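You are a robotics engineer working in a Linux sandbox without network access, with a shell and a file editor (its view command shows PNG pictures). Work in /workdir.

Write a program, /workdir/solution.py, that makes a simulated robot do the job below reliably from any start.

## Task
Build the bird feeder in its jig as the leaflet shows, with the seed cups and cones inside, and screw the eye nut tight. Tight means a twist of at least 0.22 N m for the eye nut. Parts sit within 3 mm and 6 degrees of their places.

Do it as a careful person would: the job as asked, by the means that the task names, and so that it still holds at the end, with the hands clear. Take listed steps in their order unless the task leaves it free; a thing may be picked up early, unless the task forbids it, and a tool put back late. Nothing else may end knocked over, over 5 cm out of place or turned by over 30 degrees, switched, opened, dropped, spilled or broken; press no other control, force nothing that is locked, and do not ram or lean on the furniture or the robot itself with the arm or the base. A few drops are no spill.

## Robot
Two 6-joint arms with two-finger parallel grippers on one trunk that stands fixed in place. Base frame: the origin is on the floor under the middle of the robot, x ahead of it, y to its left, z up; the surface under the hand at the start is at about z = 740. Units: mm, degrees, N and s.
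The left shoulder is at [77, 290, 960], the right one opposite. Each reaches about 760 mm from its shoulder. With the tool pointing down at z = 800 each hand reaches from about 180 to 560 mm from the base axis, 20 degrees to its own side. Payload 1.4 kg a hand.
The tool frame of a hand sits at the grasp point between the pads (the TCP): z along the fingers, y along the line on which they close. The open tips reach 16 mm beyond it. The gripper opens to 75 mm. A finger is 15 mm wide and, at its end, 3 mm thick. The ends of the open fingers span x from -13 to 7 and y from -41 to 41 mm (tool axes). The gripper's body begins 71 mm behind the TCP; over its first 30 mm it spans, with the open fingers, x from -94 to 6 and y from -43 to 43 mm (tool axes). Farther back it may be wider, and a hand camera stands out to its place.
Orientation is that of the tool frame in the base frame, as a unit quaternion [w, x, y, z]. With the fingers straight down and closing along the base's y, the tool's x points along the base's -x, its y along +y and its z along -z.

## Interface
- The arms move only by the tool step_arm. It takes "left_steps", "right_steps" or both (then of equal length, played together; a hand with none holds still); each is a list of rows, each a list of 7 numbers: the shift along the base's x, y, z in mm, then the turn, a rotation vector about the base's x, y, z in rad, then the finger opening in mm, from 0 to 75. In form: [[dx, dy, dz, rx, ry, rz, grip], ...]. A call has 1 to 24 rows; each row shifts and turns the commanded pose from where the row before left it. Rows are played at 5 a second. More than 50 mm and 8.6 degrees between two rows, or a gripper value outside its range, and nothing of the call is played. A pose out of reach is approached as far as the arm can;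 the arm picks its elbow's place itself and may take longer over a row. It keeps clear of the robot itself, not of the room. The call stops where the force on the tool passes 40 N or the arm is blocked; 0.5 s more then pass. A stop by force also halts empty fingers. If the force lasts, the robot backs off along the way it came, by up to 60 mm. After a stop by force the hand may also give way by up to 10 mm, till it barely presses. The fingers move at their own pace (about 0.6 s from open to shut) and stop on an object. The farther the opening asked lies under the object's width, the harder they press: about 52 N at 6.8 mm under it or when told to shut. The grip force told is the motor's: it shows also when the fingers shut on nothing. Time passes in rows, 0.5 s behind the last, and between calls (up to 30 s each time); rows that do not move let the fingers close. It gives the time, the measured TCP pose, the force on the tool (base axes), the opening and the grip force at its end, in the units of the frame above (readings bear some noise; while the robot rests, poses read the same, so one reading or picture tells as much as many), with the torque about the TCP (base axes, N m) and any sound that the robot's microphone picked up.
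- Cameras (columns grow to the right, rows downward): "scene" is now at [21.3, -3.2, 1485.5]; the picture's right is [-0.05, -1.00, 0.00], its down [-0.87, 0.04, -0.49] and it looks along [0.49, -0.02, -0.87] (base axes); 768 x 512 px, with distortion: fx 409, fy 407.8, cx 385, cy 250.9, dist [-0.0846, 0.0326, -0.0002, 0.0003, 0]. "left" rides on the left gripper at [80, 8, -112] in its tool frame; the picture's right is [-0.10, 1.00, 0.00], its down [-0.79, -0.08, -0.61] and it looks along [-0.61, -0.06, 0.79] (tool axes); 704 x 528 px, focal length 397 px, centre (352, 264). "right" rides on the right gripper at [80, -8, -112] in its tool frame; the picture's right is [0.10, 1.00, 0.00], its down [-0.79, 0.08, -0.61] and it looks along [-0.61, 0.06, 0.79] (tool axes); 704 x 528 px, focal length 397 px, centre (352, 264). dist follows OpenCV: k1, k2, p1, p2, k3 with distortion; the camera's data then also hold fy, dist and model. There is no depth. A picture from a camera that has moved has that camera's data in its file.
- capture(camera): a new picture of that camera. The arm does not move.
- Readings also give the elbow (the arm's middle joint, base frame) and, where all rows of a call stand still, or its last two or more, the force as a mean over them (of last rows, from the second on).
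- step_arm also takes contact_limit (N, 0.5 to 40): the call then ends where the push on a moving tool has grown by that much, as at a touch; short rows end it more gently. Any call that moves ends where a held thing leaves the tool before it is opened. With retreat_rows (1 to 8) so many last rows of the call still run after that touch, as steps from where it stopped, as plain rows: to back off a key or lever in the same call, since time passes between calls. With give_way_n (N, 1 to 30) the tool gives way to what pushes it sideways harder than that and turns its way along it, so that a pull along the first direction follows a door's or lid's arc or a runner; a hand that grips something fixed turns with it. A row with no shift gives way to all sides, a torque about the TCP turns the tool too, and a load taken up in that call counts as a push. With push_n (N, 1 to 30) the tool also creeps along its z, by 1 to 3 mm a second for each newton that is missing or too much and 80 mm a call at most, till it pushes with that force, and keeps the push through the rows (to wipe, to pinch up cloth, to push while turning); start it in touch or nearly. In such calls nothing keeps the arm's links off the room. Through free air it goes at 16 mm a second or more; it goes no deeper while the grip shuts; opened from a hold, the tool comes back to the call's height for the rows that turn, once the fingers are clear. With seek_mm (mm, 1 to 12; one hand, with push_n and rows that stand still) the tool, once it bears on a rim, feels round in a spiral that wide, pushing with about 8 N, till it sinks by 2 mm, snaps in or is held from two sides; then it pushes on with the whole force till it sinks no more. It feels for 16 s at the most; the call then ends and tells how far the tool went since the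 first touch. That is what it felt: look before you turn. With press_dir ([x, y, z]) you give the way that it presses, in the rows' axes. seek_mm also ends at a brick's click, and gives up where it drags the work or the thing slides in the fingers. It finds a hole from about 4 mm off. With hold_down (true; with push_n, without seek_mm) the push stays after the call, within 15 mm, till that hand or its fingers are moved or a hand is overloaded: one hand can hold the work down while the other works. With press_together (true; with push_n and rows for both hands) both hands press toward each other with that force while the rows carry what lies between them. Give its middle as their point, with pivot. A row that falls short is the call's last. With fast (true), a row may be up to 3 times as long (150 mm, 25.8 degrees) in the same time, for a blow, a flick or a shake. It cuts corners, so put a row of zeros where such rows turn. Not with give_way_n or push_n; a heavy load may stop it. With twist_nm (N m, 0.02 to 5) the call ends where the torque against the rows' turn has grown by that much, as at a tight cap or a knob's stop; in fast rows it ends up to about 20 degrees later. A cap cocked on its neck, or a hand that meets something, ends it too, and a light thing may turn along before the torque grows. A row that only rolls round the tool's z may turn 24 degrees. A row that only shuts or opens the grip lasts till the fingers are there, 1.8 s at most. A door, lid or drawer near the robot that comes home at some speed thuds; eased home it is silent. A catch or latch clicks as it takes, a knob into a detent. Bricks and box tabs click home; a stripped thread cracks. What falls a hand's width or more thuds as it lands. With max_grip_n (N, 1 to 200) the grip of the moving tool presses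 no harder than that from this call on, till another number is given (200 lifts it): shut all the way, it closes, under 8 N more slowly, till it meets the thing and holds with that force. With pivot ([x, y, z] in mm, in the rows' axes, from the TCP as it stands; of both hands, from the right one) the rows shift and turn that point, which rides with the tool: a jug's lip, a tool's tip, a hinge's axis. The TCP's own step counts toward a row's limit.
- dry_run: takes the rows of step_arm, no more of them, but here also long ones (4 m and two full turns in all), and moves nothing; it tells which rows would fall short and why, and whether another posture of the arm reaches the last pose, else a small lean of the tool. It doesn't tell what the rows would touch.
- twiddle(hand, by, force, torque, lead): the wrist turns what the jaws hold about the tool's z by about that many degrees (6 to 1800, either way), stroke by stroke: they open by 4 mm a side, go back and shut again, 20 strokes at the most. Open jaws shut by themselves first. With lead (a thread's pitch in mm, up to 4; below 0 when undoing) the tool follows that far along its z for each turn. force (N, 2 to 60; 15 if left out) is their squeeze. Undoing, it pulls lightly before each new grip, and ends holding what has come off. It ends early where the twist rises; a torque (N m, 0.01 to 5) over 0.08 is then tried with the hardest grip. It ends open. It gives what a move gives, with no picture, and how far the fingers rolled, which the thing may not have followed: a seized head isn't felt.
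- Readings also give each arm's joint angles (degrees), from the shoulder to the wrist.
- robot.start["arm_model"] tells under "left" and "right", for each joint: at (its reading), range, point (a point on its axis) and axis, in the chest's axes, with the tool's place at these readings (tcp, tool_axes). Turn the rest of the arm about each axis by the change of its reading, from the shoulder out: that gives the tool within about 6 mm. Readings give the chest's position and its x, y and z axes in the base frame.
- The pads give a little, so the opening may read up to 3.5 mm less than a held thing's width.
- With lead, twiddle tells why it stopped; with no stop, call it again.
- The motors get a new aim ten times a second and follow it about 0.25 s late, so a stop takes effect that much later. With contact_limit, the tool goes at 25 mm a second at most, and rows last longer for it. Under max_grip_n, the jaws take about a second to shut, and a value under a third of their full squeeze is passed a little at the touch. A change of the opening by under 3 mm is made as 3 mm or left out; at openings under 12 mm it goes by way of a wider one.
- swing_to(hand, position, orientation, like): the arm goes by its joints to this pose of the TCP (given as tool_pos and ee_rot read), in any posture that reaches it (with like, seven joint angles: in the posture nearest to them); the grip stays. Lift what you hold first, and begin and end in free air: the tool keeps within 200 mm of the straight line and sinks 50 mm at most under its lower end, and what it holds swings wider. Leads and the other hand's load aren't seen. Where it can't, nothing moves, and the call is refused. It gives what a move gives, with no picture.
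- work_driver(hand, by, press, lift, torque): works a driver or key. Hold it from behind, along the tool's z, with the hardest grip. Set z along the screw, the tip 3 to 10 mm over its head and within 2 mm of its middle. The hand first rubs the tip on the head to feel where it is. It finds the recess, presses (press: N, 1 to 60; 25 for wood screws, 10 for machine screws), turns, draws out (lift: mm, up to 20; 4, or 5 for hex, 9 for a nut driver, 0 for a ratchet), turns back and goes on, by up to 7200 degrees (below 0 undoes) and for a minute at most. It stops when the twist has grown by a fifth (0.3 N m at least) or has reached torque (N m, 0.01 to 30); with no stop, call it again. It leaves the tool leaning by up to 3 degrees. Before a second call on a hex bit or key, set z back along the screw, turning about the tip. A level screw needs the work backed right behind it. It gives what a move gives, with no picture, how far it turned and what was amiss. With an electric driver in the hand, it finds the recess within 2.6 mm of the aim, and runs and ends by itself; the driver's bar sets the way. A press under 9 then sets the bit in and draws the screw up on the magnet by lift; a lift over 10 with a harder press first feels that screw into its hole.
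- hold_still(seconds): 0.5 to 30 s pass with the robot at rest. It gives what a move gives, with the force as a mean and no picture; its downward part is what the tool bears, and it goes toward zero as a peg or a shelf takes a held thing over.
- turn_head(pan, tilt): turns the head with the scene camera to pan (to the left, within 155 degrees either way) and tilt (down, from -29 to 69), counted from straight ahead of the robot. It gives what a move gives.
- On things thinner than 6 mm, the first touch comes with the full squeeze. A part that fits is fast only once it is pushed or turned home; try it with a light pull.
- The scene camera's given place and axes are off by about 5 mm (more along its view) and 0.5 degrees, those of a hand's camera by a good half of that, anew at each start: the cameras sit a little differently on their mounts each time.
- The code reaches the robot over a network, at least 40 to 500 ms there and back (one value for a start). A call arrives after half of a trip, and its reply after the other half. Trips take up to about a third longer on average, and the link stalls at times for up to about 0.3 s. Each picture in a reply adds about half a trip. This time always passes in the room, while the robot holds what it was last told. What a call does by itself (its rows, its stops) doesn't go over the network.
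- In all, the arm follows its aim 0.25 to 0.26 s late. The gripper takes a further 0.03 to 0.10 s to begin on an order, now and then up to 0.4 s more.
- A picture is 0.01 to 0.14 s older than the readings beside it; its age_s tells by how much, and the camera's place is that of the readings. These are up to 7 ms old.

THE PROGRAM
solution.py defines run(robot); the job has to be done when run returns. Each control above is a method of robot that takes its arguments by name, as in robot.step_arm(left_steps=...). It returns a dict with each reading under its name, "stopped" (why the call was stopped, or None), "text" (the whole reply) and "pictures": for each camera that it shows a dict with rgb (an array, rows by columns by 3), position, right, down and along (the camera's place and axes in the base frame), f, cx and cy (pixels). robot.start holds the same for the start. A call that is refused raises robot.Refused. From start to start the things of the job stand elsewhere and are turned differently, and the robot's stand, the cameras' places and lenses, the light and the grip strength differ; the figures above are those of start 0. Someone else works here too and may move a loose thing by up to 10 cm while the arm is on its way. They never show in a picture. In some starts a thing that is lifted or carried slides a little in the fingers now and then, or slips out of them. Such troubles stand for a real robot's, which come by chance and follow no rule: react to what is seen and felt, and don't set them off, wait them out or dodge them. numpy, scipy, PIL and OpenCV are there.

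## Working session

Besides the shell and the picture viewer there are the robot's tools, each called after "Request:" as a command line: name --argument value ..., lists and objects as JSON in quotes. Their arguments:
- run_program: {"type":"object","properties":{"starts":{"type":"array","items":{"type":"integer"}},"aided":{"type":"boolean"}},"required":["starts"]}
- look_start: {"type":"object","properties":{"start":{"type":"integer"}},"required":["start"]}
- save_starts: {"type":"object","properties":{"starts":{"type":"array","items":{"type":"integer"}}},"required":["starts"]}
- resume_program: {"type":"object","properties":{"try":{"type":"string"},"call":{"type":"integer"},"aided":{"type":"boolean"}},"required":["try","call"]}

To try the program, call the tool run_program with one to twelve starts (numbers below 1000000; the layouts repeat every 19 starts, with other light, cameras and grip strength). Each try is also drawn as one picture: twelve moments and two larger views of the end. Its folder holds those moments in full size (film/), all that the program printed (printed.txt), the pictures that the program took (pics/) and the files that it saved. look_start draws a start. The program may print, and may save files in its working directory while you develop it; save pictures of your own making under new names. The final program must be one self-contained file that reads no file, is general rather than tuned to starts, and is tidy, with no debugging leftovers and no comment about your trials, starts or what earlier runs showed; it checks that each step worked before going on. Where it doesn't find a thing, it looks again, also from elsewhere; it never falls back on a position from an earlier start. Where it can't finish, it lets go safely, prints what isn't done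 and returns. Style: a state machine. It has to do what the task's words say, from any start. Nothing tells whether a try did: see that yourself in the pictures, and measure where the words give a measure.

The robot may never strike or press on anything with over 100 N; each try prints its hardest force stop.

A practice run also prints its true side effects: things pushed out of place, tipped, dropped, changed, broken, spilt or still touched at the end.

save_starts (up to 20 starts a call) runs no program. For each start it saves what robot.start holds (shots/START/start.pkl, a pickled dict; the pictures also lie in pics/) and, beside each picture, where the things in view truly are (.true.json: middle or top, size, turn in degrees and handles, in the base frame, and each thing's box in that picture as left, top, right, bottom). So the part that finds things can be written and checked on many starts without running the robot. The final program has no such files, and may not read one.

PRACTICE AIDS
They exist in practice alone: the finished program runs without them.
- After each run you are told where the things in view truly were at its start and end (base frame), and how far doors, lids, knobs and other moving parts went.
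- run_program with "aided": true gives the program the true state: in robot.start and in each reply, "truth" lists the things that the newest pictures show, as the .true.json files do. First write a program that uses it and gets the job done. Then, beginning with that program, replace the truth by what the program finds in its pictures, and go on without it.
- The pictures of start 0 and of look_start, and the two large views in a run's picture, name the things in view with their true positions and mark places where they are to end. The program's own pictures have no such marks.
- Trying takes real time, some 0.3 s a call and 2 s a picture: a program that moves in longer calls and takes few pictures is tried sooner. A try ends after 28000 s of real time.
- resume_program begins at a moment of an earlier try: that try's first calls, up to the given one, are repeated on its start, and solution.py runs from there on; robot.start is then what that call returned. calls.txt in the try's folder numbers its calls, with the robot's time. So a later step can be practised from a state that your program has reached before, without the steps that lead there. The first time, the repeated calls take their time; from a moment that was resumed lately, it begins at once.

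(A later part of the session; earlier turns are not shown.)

Request:
run_program --starts '[16]'

```text
start 16: the program ran to its end; ended at 130 s after 100 calls; force stops 0; side effects: none; picture: runs/008_start16/film.png
truly, at the start (base frame, mm): feeder gable middle [485.0, -175.0, 811.0], turned 0.0 degrees; feeder gable middle [485.0, -225.0, 811.0], turned 0.0 degrees; side rail middle [485.0, -280.0, 771.0], turned 0.0 degrees; side rail middle [485.0, -330.0, 771.0], turned 0.0 degrees; ridge beam middle [485.0, -383.0, 770.0], turned 0.0 degrees; roof slat middle [485.0, 117.0, 759.0], turned 0.0 degrees; roof slat middle [485.0, 177.0, 759.0], turned 0.0 degrees; roof slat middle [485.0, 237.0, 759.0], turned 0.0 degrees; roof slat middle [485.0, 297.0, 759.0], turned 0.0 degrees; ridge board middle [485.0, 357.0, 764.0], turned 0.0 degrees; perch middle [317.0, 117.0, 761.0], turned -90.0 degrees; perch middle [317.0, 159.0, 761.0], turned -90.0 degrees; perch middle [317.0, 201.0, 761.0], turned -90.0 degrees; perch middle [317.0, 243.0, 761.0], turned -90.0 degrees; seed cup middle [434.0, 432.0, 760.0], turned 160.0 degrees; seeded cone middle [331.0, -160.0, 775.0], turned -150.0 degrees
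truly, at the end (base frame, mm): feeder gable middle [485.0, -175.0, 811.0], turned 0.0 degrees; feeder gable middle [485.0, -225.0, 811.0], turned 0.0 degrees; side rail middle [485.0, -280.0, 771.0], turned 0.0 degrees; side rail middle [485.0, -330.0, 771.0], turned 0.0 degrees; ridge beam middle [485.0, -383.0, 770.0], turned 0.0 degrees; roof slat middle [485.0, 117.0, 759.0], turned 0.0 degrees; roof slat middle [485.0, 177.0, 759.0], turned 0.0 degrees; roof slat middle [485.0, 237.0, 759.0], turned 0.0 degrees; roof slat middle [485.0, 297.0, 759.0], turned 0.0 degrees; ridge board middle [485.0, 357.0, 764.0], turned 0.0 degrees; perch middle [318.0, 117.0, 761.0], turned -90.0 degrees; perch middle [318.0, 159.0, 761.0], turned -90.0 degrees; perch middle [318.0, 201.0, 761.0], turned -90.0 degrees; perch middle [318.0, 243.0, 761.0], turned -90.0 degrees; seed cup middle [434.0, 432.0, 760.0], turned 160.0 degrees; seeded cone middle [331.0, -160.0, 775.0], turned -150.0 degrees
ked; the commanded pose now lies on the row's line, as far along as the tool got
touch -25 [-53.41  78.43  13.5 ] [-0.4  2.1 -0.8]
   look l#46 d0.0/0.00 s0.00(0) 0.1s
   tips [ 8.28  0.3  -2.47  1.9 ]
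   look l#49 d0.0/0.00 s0.00(0) 0.0s
   look l#51 d0.0/0.00 s0.00(0) 0.0s
   [52] stopped: stopped in row 7 (left hand): the force on the tool changed by as much as was asked; the commanded pose now lies on the row's line, as far along as the tool got
touch -45 [-54.72  79.02  10.7 ] [-1.2  0.3 -0.3]
   look l#53 d0.0/0.00 s0.00(0) 0.0s
   tips [10.03  1.55 -3.06 -0.6 ]
   look l#56 d0.0/0.00 s0.00(0) 0.1s
   look l#58 d0.0/0.00 s0.00(0) 0.0s
   [59] stopped: stopped in row 5 (left hand): the force on the tool changed by as much as was asked; the commanded pose now lies on the row's line, as far along as the tool got
touch 15 [-54.71  77.12  15.8 ] [ 4.5 -2.2  4.1]
   look l#60 d0.0/0.00 s0.00(0) 0.0s
   tips [ 3.83 -0.43  1.23  7.67]
   look r#66 d0.0/0.00 s0.00(0) 0.1s
   look r#69 d0.0/0.00 s0.00(0) 0.1s
   look r#72 d0.0/0.00 s0.00(0) 0.1s
   look r#74 d0.0/0.00 s0.00(0) 0.1s
   [75] stopped: stopped in row 3 (right hand): the force on the tool changed by as much as was asked; the commanded pose now lies on the row's line, as far along as the tool got
touch 0 [-56.62 -77.89  16.9 ] [-0.4 -0.2  2.5]
   look r#76 d0.0/0.00 s0.00(0) 0.1s
   tips [6.86 0.89 0.91 6.92]
   look r#79 d0.0/0.00 s0.00(0) 0.1s
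   look r#81 d0.0/0.00 s0.00(0) 0.1s
   [82] stopped: stopped in row 3 (right hand): the force on the tool changed by as much as was asked; the commanded pose now lies on the row's line, as far along as the tool got
touch -25 [-57.41 -79.09  22.1 ] [0.7 1.6 4.4]
   look r#83 d0.0/0.00 s0.00(0) 0.1s
   tips [16.78  8.82  6.1  10.51]
   look r#86 d0.0/0.00 s0.00(0) 0.1s
   look r#88 d0.0/0.00 s0.00(0) 0.1s
   [89] stopped: stopped in row 3 (right hand): the force on the tool changed by as much as was asked; the commanded pose now lies on the row's line, as far along as the tool got
touch -45 [-47.92 -77.74  24.7 ] [-0.4  0.4  0.4]
   look r#90 d0.0/0.00 s0.00(0) 0.1s
   tips [24.44 15.96 11.22 13.49]
   look r#93 d0.0/0.00 s0.00(0) 0.1s
   look r#95 d0.0/0.00 s0.00(0) 0.1s
   [96] stopped: stopped in row 4 (right hand): the force on the tool changed by as much as was asked; the commanded pose now lies on the row's line, as far along as the tool got
touch 15 [-60.01 -79.51  16.7 ] [3.8 1.8 3.1]
   look r#97 d0.0/0.00 s0.00(0) 0.1s
   tips [4.63 0.49 2.25 8.7 ]
```

```bash
cd /workdir && wc -l src/*.py dev/*.py && cat src/a_head.py src/b_shapes.py
```

```text
    89 src/a_head.py
   154 src/b_shapes.py
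    99 src/c_arm.py
   142 src/d_kit.py
   153 src/e_drive.py
   239 src/f_vision.py
   156 src/g_world.py
   231 src/h_plan.py
    68 src/i_hands.py
     4 dev/all.py
    28 dev/ba.py
    35 dev/base0.py
    23 dev/base1.py
    14 dev/cam.py
    41 dev/fitpar.py
    38 dev/hook.py
    29 dev/kin.py
    48 dev/model.py
    14 dev/mos.py
    36 dev/p1.py
    20 dev/t1.py
     8 dev/t10.py
    15 dev/t11.py
     5 dev/t12.py
    17 dev/t2.py
    12 dev/t3.py
    15 dev/t4.py
    27 dev/t5.py
    24 dev/t6.py
    13 dev/t7.py
    33 dev/t8.py
    11 dev/t9.py
    19 dev/viz.py
    14 dev/x1.py
    34 dev/x2.py
    30 dev/xb.py
    17 dev/zoom.py
  1955 total
"""Builds the bird feeder in its jig, step by step as the leaflet shows."""
import heapq
import itertools
from dataclasses import dataclass
from functools import cached_property, lru_cache

import cv2
import numpy as np
from scipy.sparse.csgraph import dijkstra
from scipy.spatial import ConvexHull, cKDTree
from scipy.spatial.transform import Rotation

HANDS = ("left", "right")
X, Y, Z = np.eye(3)
RNG = np.random.default_rng(1)


# ---------------------------------------------------------------- poses (4 x 4, mm)

def unit(v):
    return v / np.maximum(np.linalg.norm(v, axis=-1, keepdims=True), 1e-9)


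def rotation(vector):
    return cv2.Rodrigues(np.asarray(vector, float))[0]


def rotation_vector(matrix):
    return Rotation.from_matrix(matrix).as_rotvec()


def frame(position=(0, 0, 0), axes=None):
    pose = np.eye(4)
    pose[:3, 3] = position
    if axes is not None:
        pose[:3, :3] = axes
    return pose


def shift(x=0.0, y=0.0, z=0.0):
    return frame((x, y, z))


def turn(axis, degrees):
    return frame(axes=rotation(axis * np.radians(degrees)))


def inverse(pose):
    return frame(-pose[:3, :3].T @ pose[:3, 3], pose[:3, :3].T)


def apply(pose, points):
    return points @ pose[:3, :3].T + pose[:3, 3]


def moved(pose, offset):
    return frame(pose[:3, 3] + offset, pose[:3, :3])


def nudged(pose, twist):
    """The pose shifted by twist[:3] and turned by twist[3:] about its own origin (base axes)."""
    return frame(pose[:3, 3] + twist[:3], rotation(twist[3:]) @ pose[:3, :3])


def twist_between(start, end):
    return np.r_[end[:3, 3] - start[:3, 3], rotation_vector(end[:3, :3] @ start[:3, :3].T)]


def gap(a, b):
    """Distance (mm) and angle (degrees) between two poses."""
    twist = twist_between(a, b)
    return np.linalg.norm(twist[:3]), np.degrees(np.linalg.norm(twist[3:]))


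def spread(mm, degrees):
    """Covariance of a twist."""
    return np.diag(np.r_[np.ones(3) * mm, np.radians(np.ones(3) * degrees)] ** 2)


def skew(v):
    return np.array([[0, -v[2], v[1]], [v[2], 0, -v[0]], [-v[1], v[0], 0]])


def lever(offset):
    """Maps a twist about one point to the same motion about a point that far off."""
    matrix = np.eye(6)
    matrix[:3, 3:] = -skew(offset)
    return matrix


# ---------------------------------------------------------------- solids

class Convex:
    """The convex hull of some points, with its face planes and edges."""

    def __init__(self, points):
        hull = ConvexHull(np.asarray(points, float))
        self.corners = hull.points[hull.vertices]
        planes = np.unique(hull.equations.round(6), axis=0)
        self.normals, self.offsets = planes[:, :3], planes[:, 3]
        self.centre = (self.corners.min(0) + self.corners.max(0)) / 2
        self.radius = np.linalg.norm(self.corners - self.centre, axis=1).max()
        self.triangles = hull.points[hull.simplices]
        self.edges = []
        for i, neighbours in enumerate(hull.neighbors):
            for k, j in enumerate(neighbours):
                first, second = hull.equations[i, :3], hull.equations[j, :3]
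                if j > i and first @ second < 0.9999:
                    self.edges.append((*np.delete(self.triangles[i], k, 0), first, second))

    def distance(self, points):
        return (self.normals @ points.T + self.offsets[:, None]).max(0)

    def span(self, origin, rays):
        """Where the rays enter and leave."""
        slope = rays @ self.normals.T + 1e-12
        reach = -(self.normals @ origin + self.offsets) / slope
        return np.where(slope < 0, reach, -np.inf).max(1), np.where(slope > 0, reach, np.inf).min(1)


def box(xs, ys, zs):
    return Convex(list(itertools.product(xs, ys, zs)))


def slab(outline, half):
    """An outline in x and z, with a thickness along y."""
    return Convex([(x, y, z) for x, z in outline for y in (-half, half)])


def lathe(profile, pose=np.eye(4), sides=24):
    """A solid of revolution about z, from (radius, height) pairs."""
    angles = np.arange(sides) * 2 * np.pi / sides
    return Convex(apply(pose, np.array([(r * np.cos(a), r * np.sin(a), z) for r, z in profile for a in angles])))


def rod(radius, zs, pose=np.eye(4), sides=16):
    return lathe([(radius, z) for z in zs], pose, sides)


def hoop(radius, wire, height):
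    """The pieces of a ring that stands in the plane of x and z."""
    cuts = [[(np.cos(a) * (radius + wire * np.cos(b)), wire * np.sin(b), height + np.sin(a) * (radius + wire * np.cos(b)))
             for b in np.arange(14) * np.pi / 7] for a in np.arange(15) * np.pi / 7]
    return [Convex(a + b) for a, b in zip(cuts, cuts[1:])]


def both(half):
    return -half, half


class Shape:
    """A union of convex pieces, each given as (solid, cuts taken out of it...)."""

    def __init__(self, *pieces, spacing=1.5):
        self.pieces = [piece if isinstance(piece, tuple) else (piece,) for piece in pieces]
        self.corners = np.vstack([piece[0].corners for piece in self.pieces])
        self.centre = (self.corners.min(0) + self.corners.max(0)) / 2
        self.radius = np.linalg.norm(self.corners - self.centre, axis=1).max()
        self.spacing = spacing
        self._outline = self._skin = None

    def distance(self, points):
        nearest = np.full(len(points), np.inf)
        for solid, *cuts in self.pieces:
            distance = solid.distance(points)
            for cut in cuts:
                distance = np.maximum(distance, 1e-4 - cut.distance(points))
            nearest = np.minimum(nearest, distance)
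        return nearest

    def cast(self, origin, rays):
        """How far each unit ray goes before it meets the shape."""
        depth = np.full(len(rays), np.inf)
        for solid, *cuts in self.pieces:
            near = rays_near(origin, rays, solid.centre, solid.radius)
            if not len(near):
                continue
            enter, leave = solid.span(origin, rays[near])
            hit = leave > np.maximum(enter, 0)
            near, enter, leave = near[hit], enter[hit], leave[hit]
            spans = [cut.span(origin, rays[near]) for cut in cuts]
            for start, end in spans * 2:
                enter = np.where((start - 0.01 < enter) & (enter < end), end, enter)
            depth[near] = np.minimum(depth[near], np.where(enter < leave - 0.01, enter, np.inf))
        return depth

    @property
    def outline(self):
        """Points along the edges: place, tangent, way out, two face normals, whether round, length."""
        if self._outline is None:
            rows = []
            for piece in self.pieces:
                for solid in piece:
                    for a, b, first, second in solid.edges:
                        smooth = first @ second > 0.88
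                        if smooth and solid is not piece[0]:
                            continue
                        length = np.linalg.norm(b - a)
                        count = int(length / self.spacing + 0.77) or 1
                        rows += [[*(a + (b - a) * (k + 0.5) / count), *((b - a) / length), *first, *second,
                                  smooth, length / count] for k in range(count)]
            rows = np.array(rows)
            place, tangent, first, second = (rows[:, k:k + 3] for k in (0, 3, 6, 9))
            smooth = rows[:, 12] > 0
            angles = (np.arange(24)[:, None, None] + 0.37) * np.pi / 12
            around = np.cos(angles) * first + np.sin(angles) * np.cross(tangent, first)
            outside = self.distance((place + 0.2 * around).reshape(-1, 3)).reshape(24, -1) > 0
            share = outside.sum(0)
            keep = np.where(smooth, abs(share - 12) <= 3, (share % 24 > 0) & (abs(share - 12) > 1))
            out = unit((around * outside[..., None]).sum(0))
            self._outline = [column[keep] for column in (place, tangent, out, first, second, smooth, rows[:, 13],
                                                         (np.arange(len(rows)) * 0.6180339887) % 1)]
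        return self._outline

    @cached_property
    def wire(self):
        """Points along the edges of the uncut pieces, some 15 mm apart."""
        points = np.vstack([np.linspace(a, b, int(np.linalg.norm(b - a) / 15) + 2)
                            for piece in self.pieces for a, b, *_ in piece[0].edges])
        return np.unique(points.round(3), axis=0)

    @property
    def skin(self):
        """Points all over the surface, a few mm apart."""
        if self._skin is None:
            points = [self.outline[0]]
            for piece in self.pieces:
                for a, b, c in piece[0].triangles:
                    count = int(np.linalg.norm(np.cross(b - a, c - a)) / (4 * self.spacing ** 2))
                    weights = (np.arange(count)[:, None] * (0.7548776662, 0.5698402910) + 0.5) % 1
                    weights = np.where(weights.sum(1, keepdims=True) > 1, 1 - weights, weights)
                    points.append(a + weights @ np.array([b - a, c - a]))
            points = np.vstack(points)
            points = points[abs(self.distance(points)) < 0.1]
            self._skin = points[np.unique((points / (2 * self.spacing)).round(), axis=0, return_index=True)[1]]
        return self._skin


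def rays_near(origin, rays, centre, radius):
    offset = centre - origin
    square = offset @ offset - radius ** 2
    return np.arange(len(rays)) if square <= 0 else np.flatnonzero(rays @ offset > np.sqrt(square))
```

```bash
cd /workdir && cat src/c_arm.py src/d_kit.py
```

```text
# ---------------------------------------------------------------- the arms' geometry

UPPER_ARM, FOREARM, FOREARM_BEND, WRIST_LINK = 264.0, 252.24, 13.76, 74.0
TCP_FROM_WRIST = np.array([44.0, 0.0, 166.3])
LOWEST = np.array([-140.0, -80.0, 23.0, -85.0, 8.0, -114.0])
HIGHEST = np.array([165.0, 110.0, 165.0, 85.0, 172.0, 114.0])
SIDE = {"left": -1, "right": 1}
OTHER = {"left": "right", "right": "left"}


def arm_base(hand):
    return np.array([60.0, -300.0 * SIDE[hand], 960.1])


def joint_frames(hand, q):
    """The frame behind each joint, and last that of the tool."""
    side = SIDE[hand]
    steps = (frame(arm_base(hand)) @ turn(Z, side * q[0]),
             shift(20) @ turn(Y, q[1]),
             shift(z=UPPER_ARM) @ turn(Y, q[2] - FOREARM_BEND),
             shift(z=FOREARM) @ turn(Y, q[3] + FOREARM_BEND),
             shift(z=WRIST_LINK) @ turn(X, side * (q[4] - 90)),
             turn(Z, side * q[5]),
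             frame(TCP_FROM_WRIST))
    return np.array(list(itertools.accumulate(steps, np.matmul)))


def tool_pose(hand, q):
    return joint_frames(hand, q)[-1]


def jacobian(hand, q):
    """The tool's twist for one degree of each joint."""
    frames = joint_frames(hand, q)
    axes = frames[range(6), :3, (2, 1, 1, 1, 0, 2)] * np.array([SIDE[hand], 1, 1, 1, SIDE[hand], SIDE[hand]])[:, None]
    return np.vstack([np.cross(axes, frames[6, :3, 3] - frames[:6, :3, 3]).T, axes.T]) * np.pi / 180


def joints_for(hand, poses):
    """The joint angles that give these tool poses; beyond its reach the elbow's angle runs out of range."""
    side, axes = SIDE[hand], poses[..., :3, :3]
    wrist = poses[..., :3, 3] - axes @ TCP_FROM_WRIST - arm_base(hand)
    yaw = np.arctan2(wrist[..., 1], wrist[..., 0])
    cos, sin = np.cos(yaw)[..., None], np.sin(yaw)[..., None]
    ahead, across = cos * axes[..., 0, :] + sin * axes[..., 1, :], cos * axes[..., 1, :] - sin * axes[..., 0, :]
    pitch = np.arctan2(ahead[..., 2], axes[..., 2, 2]) % (2 * np.pi)
    out = np.hypot(wrist[..., 0], wrist[..., 1]) - 20 - WRIST_LINK * np.sin(pitch)
    up = wrist[..., 2] - WRIST_LINK * np.cos(pitch)
    fold = (out ** 2 + up ** 2 - UPPER_ARM ** 2 - FOREARM ** 2) / (2 * UPPER_ARM * FOREARM)
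    elbow = np.arccos(fold.clip(-1, 1))
    shoulder = np.arctan2(out, up) - np.arctan2(FOREARM * np.sin(elbow), UPPER_ARM + FOREARM * np.cos(elbow))
    q = np.degrees(np.stack([side * yaw, shoulder, elbow, pitch - shoulder - elbow,
                             -side * np.arcsin(across[..., 2].clip(-1, 1)),
                             side * np.arctan2(across[..., 0], across[..., 1])], -1))
    q[..., 2] -= 100 * np.maximum(fold - 1, 0)
    return q + (0, 0, FOREARM_BEND, -FOREARM_BEND, 90, 0)


def slack(q):
    """Degrees to the nearest joint limit."""
    return np.minimum(q - LOWEST, HIGHEST - q).min(-1)


def read_pose(reply, hand):
    return frame(reply[hand + "_tool_pos"], Rotation.from_quat(np.roll(reply[hand + "_ee_rot"], -1)).as_matrix())


def finger(sign, opening):
    """The pieces of one finger, from its cross-sections: z, back, front, inner face, outer face."""
    sections = ((16, -3, 3.5, 0, 2.6), (10, -9, 6, 0, 3.2), (-4.5, -20, 7.2, 0, 4.4), (-21.5, -40, 5.6, 1.4, 10.6),
                (-43.5, -68, 5.6, 4.7, 27.3))
    return [Convex([(x, sign * (opening / 2 + y), z) for z, back, front, *faces in pair for x in (back, front) for y in faces])
            for pair in zip(sections, sections[1:])] \
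        + [box((-91, 5.6), (sign * (opening / 2 + 4.7), sign * (opening / 2 + 31.9)), (-55, -43.5))]


PALM = [box((-97, 9), both(48), (-104, -68)), box((-94, 6), both(45), (-68, -56)), rod(32, (-200, -104), shift(-44), 10),
        box((-20, 66), both(16), (-130, -108)), box((60, 100), both(26), (-138, -98))]


@lru_cache(None)
def gripper(opening):
    return Shape(*finger(-1, opening), *finger(1, opening), *PALM, spacing=3)


BALLS = ([(1, (0, 0, z), 45) for z in (90, 150, 210)] + [(2, (0, 0, 0), 60)]
         + [(2, (-58 * (1 - k), 0, 14 + 238 * k), 44) for k in np.linspace(0, 1, 7)]
         + [(3, (0, 0, 50), 42), (3, (-55, 0, WRIST_LINK), 42), (4, (0, 0, 0), 40)])
BALL_LINKS, BALL_PLACES, BALL_RADII = (np.array(column) for column in zip(*BALLS))
ROBOT_STAND = Shape(box((-70, 162), both(412), (868, 895)), rod(45, (895, 1560), shift(-40)),
                    *[rod(50, (895, 1010), shift(*arm_base(hand)[:2])) for hand in HANDS])


def ball_centres(hand, q):
    """The middles of the balls that stand for the arm's links."""
    frames = joint_frames(hand, q)[BALL_LINKS]
    return np.einsum("nij,nj->ni", frames[:, :3, :3], BALL_PLACES) + frames[:, :3, 3]


# ---------------------------------------------------------------- the kit; its origin is the middle of the base's top

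TABLE_HEIGHT = 740.0
MAT_TOP, TABLE_TOP, ROD_TOP, ROOF_PITCH = -30.0, -38.0, 146.7, 22.0
SIGNS = (-1, 1)


def roof(x):
    return 107.0 - abs(x) * np.tan(np.radians(ROOF_PITCH))


def on_roof(x):
    return shift(x, 0, roof(x)) @ turn(Y, np.sign(x) * ROOF_PITCH)


def mirrored(*outline):
    return [(sign * x, z) for sign in SIGNS for x, z in outline]


BASE = Shape(
    (box(both(70.1), both(95.1), (-20, 0)),
     *[box(both(20.2), (s * 71.8, s * 84.2), (-18, 0)) for s in SIGNS],
     *[rod(15.3, (-15, 0), shift(s * 32), 32) for s in SIGNS],
     *[box((s * 45, s * 70.1), (t * 39.8, t * 50.2), (-15.1, -4.7)) for s in SIGNS for t in SIGNS]),
    rod(2.9, (0, ROD_TOP)), *[rod(2.9, (0, 15.7), shift(0, s * 45)) for s in SIGNS])
JIG_AND_RACKS = Shape(
    box(both(78.2), both(103.1), (MAT_TOP, -20)),
    *[(box((s * 50.2, s * 78.2), (t * 75.1, t * 103.1), (-20, -12)),
       box((s * 50.2, s * 70.1), (t * 75.1, t * 95.1), (-20, -12))) for s in SIGNS for t in SIGNS],
    box((-35.3, 115.3), (-215.8, -134.2), (MAT_TOP, -14)),
    *[box((x - 5, x + 5), (122, 400), (MAT_TOP, -22)) for x in (-15, 95)],
    *[box((x - 3.9, x + 3.9), (125, 284.6), (MAT_TOP, -22)) for x in (-145.5, -110.5)],
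    *[box((x - 8, x + 8), (-375, -235), (MAT_TOP, -20)) for x in (0, 80)],
    *[box((x - 8, x + 8), (y + t * 3.5, y + t * 9.7), (-20, -11)) for x in (0, 80) for y in (-255, -305) for t in SIGNS],
    *[rod(2.5, (MAT_TOP, -16), shift(-115, y)) for y in (-160.3, -230.3)])
MAT = Shape(box((-190, 149.7), both(409.7), (TABLE_TOP, MAT_TOP)), spacing=4)
TABLE = Shape(box((-220, 500), both(900), (TABLE_TOP - 100, TABLE_TOP)))
LEAFLET = Shape(box((165, 400), (-330, 330), (TABLE_TOP, 40)), box((200, 400), (-330, 330), (40, 130)),
                box((240, 400), (-330, 330), (130, 260)))

TURNED = [turn(Z, angle) for angle in (0, 180)]
ROUND = [turn(Z, angle) for angle in range(0, 360, 15)]


def pinches(points, width, cost=0.0, axes=np.eye(4), depths=(0, 6, 10)):
    """Places where the pads can take a part, closing along y of the given axes."""
    return [(shift(*point) @ axes, width, cost + 0.02 * abs(point[0]), depths) for point in points]


@dataclass(eq=False)
class Kind:
    """One kind of part: its shape, the turns that leave it alike, how it can be held and how it can lie."""
    name: str
    shape: Shape
    twins: list
    pinches: list
    rests: list
    squeeze: float = 200

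    @cached_property
    def grasps(self):
        """Poses of the tool in the part's frame, with the width held and how poor the hold is."""
        found = []
        for pinch, width, cost, depths in self.pinches:
            for depth, lean, flip in itertools.product(depths, range(0, 360, 10), TURNED):
                pose = pinch @ turn(Y, lean) @ flip @ shift(2.5 - 0.2 * depth, 0, -depth)
                if gripper(width + 2).distance(apply(inverse(pose), self.shape.skin)).min() > 0:
                    found.append((pose, width, cost + 0.1 * depth))
        return [np.array(column) for column in zip(*found)]


ACROSS = turn(X, 90)
PERCH = Kind("perch", Shape(box(both(33), both(5), both(5))),
             [turn(X, angle) @ end for angle in range(0, 360, 90) for end in TURNED],
             pinches([(x, 0, 0) for x in (5, 12, 18, 24)], 10, depths=(6, 10)), [np.eye(4)])
CUP = Kind("seed cup", Shape(rod(15, (0, 39.5), sides=24), spacing=1), ROUND,
           pinches([(0, 0, z) for z in (23, 30)], 30, depths=(4, 9)), [np.eye(4), turn(Y, 90)], squeeze=25)
CONE = Kind("cone", Shape(lathe([(9, 0), (15.5, 7), (18, 18), (17, 30), (13, 42), (5, 53)]), spacing=1), ROUND,
            pinches([(0, 0, 20)], 36, depths=(2, 6)), [np.eye(4), turn(Y, 100)], squeeze=25)
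GABLE = Kind("gable", Shape(
    (box(both(72), both(6), (0, 24.4)), *[box((s * 58.5, s * 65.7), both(6), (11, 24.4)) for s in SIGNS]),
    box(both(20), both(6), (-16, 0)),
    *[slab(mirrored(*pair), 6) for pair in (((58.5, 24.4), (39.9, 29.2)), ((39.9, 29.2), (32, 43.3)),
                                            ((32, 43.3), (35.9, 59.4)))],
    (slab(mirrored((35.9, 59.4), (56, 73.7), (56, roof(56)), (7.7, roof(7.7))), 6), box(both(7.7), both(6), (85.2, 104))),
    *[rod(2.9, (0, 9.1), on_roof(s * x)) for s in SIGNS for x in (19.4, 50)]), TURNED,
    pinches([(0, 0, 72), (0, 0, 55), (24, 0, 80), (42, 0, 78), (20, 0, 45), (45, 0, 13)], 12, depths=(0, 6))
    + pinches([(0, 0, -8)], 40, 2, turn(Z, 90), (6, 10)), [ACROSS])
RAIL = Kind("side rail", Shape((box(both(94), both(3), both(13)),
                                *[box((s * 71.2, s * 85), both(3), (-13, -4.4)) for s in SIGNS])), TURNED,
            pinches([(x, 0, 4) for x in (0, 15, 28, 42, 56)], 6) + pinches([(x, 0, 0) for x in (0, 50)], 26, 2, ACROSS, (10, 13)),
            [ACROSS, np.eye(4), turn(X, 180)])
BEAM = Kind("ridge beam", Shape((box(both(94), both(7), both(12)), box(both(3.5), both(3.5), both(12)),
                                 *[box((s * 71.3, s * 84.8), both(7), (-12, -6.4)) for s in SIGNS])), TURNED,
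            pinches([(x, 0, 3) for x in (0, 16, 30, 44, 58)], 14) + pinches([(x, 0, 0) for x in (0, 25, 50)], 24, 2, ACROSS, (6, 10)),
            [np.eye(4), ACROSS, turn(X, 180)])
SLAT = Kind("roof slat", Shape((box(both(100), both(16), both(3.5)), *[rod(3.5, both(3.5), shift(s * 78)) for s in SIGNS])),
            [end @ face for end in TURNED for face in (np.eye(4), turn(X, 180))],
            pinches([(x, 0, 0) for x in (0, 20, 38, 55)], 32, depths=(8, 11, 13)), [np.eye(4)])
BOARD = Kind("ridge board", Shape((Convex([(x, y, z) for x in both(100) for y, z in mirrored((15, 0), (15, 10.7), (12.5, 15))]),
                                   Convex([(x, y, z) for x in both(100) for y, z in mirrored((15, 0), (0, 6))]),
                                   box(both(3.6), both(3.6), (0, 15)))), TURNED,
             pinches([(x, 0, 6) for x in (0, 18, 36, 54, 72)], 30, depths=(7, 10, 12)), [np.eye(4), turn(X, 180), ACROSS])
BEAD = Kind("spacer", Shape((rod(11, both(5), sides=24), rod(3.3, both(5))), spacing=1),
            [spin @ face for spin in ROUND for face in (np.eye(4), turn(X, 180))],
            pinches([(0, 0, 0)], 22, depths=(8, 11, 13)), [np.eye(4), ACROSS])
NUT = Kind("eye nut", Shape(rod(9.5, (0, 16), sides=24), *hoop(12.5, 3.2, 31), spacing=1), TURNED,
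           pinches([(0, 0, 31)], 6.4, depths=(0,)) + pinches([(0, 0, 40)], 6.4, 0.5, depths=(4, 8))
           + [pinch for angle in range(0, 180, 30) for pinch in pinches([(0, 0, 8)], 19, 0, turn(Z, angle), (8, 11))],
           [np.eye(4), turn(X, 100)])

RACKED = ([(PERCH, shift(-127.7, 142 + 42 * k, -17), 0) for k in range(4)]
          + [(SLAT, shift(40, 142 + 60 * k, -18.5), 0) for k in range(4)]
          + [(GABLE, shift(40, y, -14), 16) for y in (-150, -200)]
          + [(RAIL, shift(40, y, -7), 9) for y in (-255, -305)])
LOOSE = (CUP, CUP, CONE, CONE, BEAM, BOARD, BEAD, NUT)


@dataclass(eq=False)
class Seat:
    """A part's place in the feeder: the way it goes in, how far, and how much of that it must be led."""
    kind: Kind
    pose: np.ndarray
    way: np.ndarray
    travel: float
    led: float


ALONG = turn(Z, 90)
LEAFLET_STEPS = (
    [Seat(PERCH, shift(s * 81, t * 45, -10), -s * X, 22, 22) for s in (1, -1) for t in SIGNS],
    [Seat(CUP, shift(s * 32, 0, -15), -Z, 15, 8) for s in (1, -1)],
    [Seat(CONE, shift(0, s * 45), -Z, 15.7, 15.7) for s in SIGNS],
    [Seat(GABLE, shift(0, s * 78), -Z, 16, 16) for s in (1, -1)],
    [Seat(RAIL, shift(s * 62.1, 0, 15.4) @ ALONG, -Z, 13.4, 9) for s in (1, -1)],
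    [Seat(BEAM, shift(0, 0, 91.6) @ ALONG, -Z, 67.1, 52)],
    [Seat(SLAT, on_roof(x) @ shift(z=3.5) @ ALONG, -on_roof(x)[:3, 2], 9.1, 2) for x in (50, 19.4, -19.4, -50)],
    [Seat(BOARD, shift(0, 0, 108.5) @ ALONG, -Z, 32.2, 15)],
    [Seat(BEAD, shift(0, 0, 128.5), -Z, 23.2, 10)],
    [Seat(NUT, shift(0, 0, ROD_TOP - 2), -Z, 2, 2)])
```

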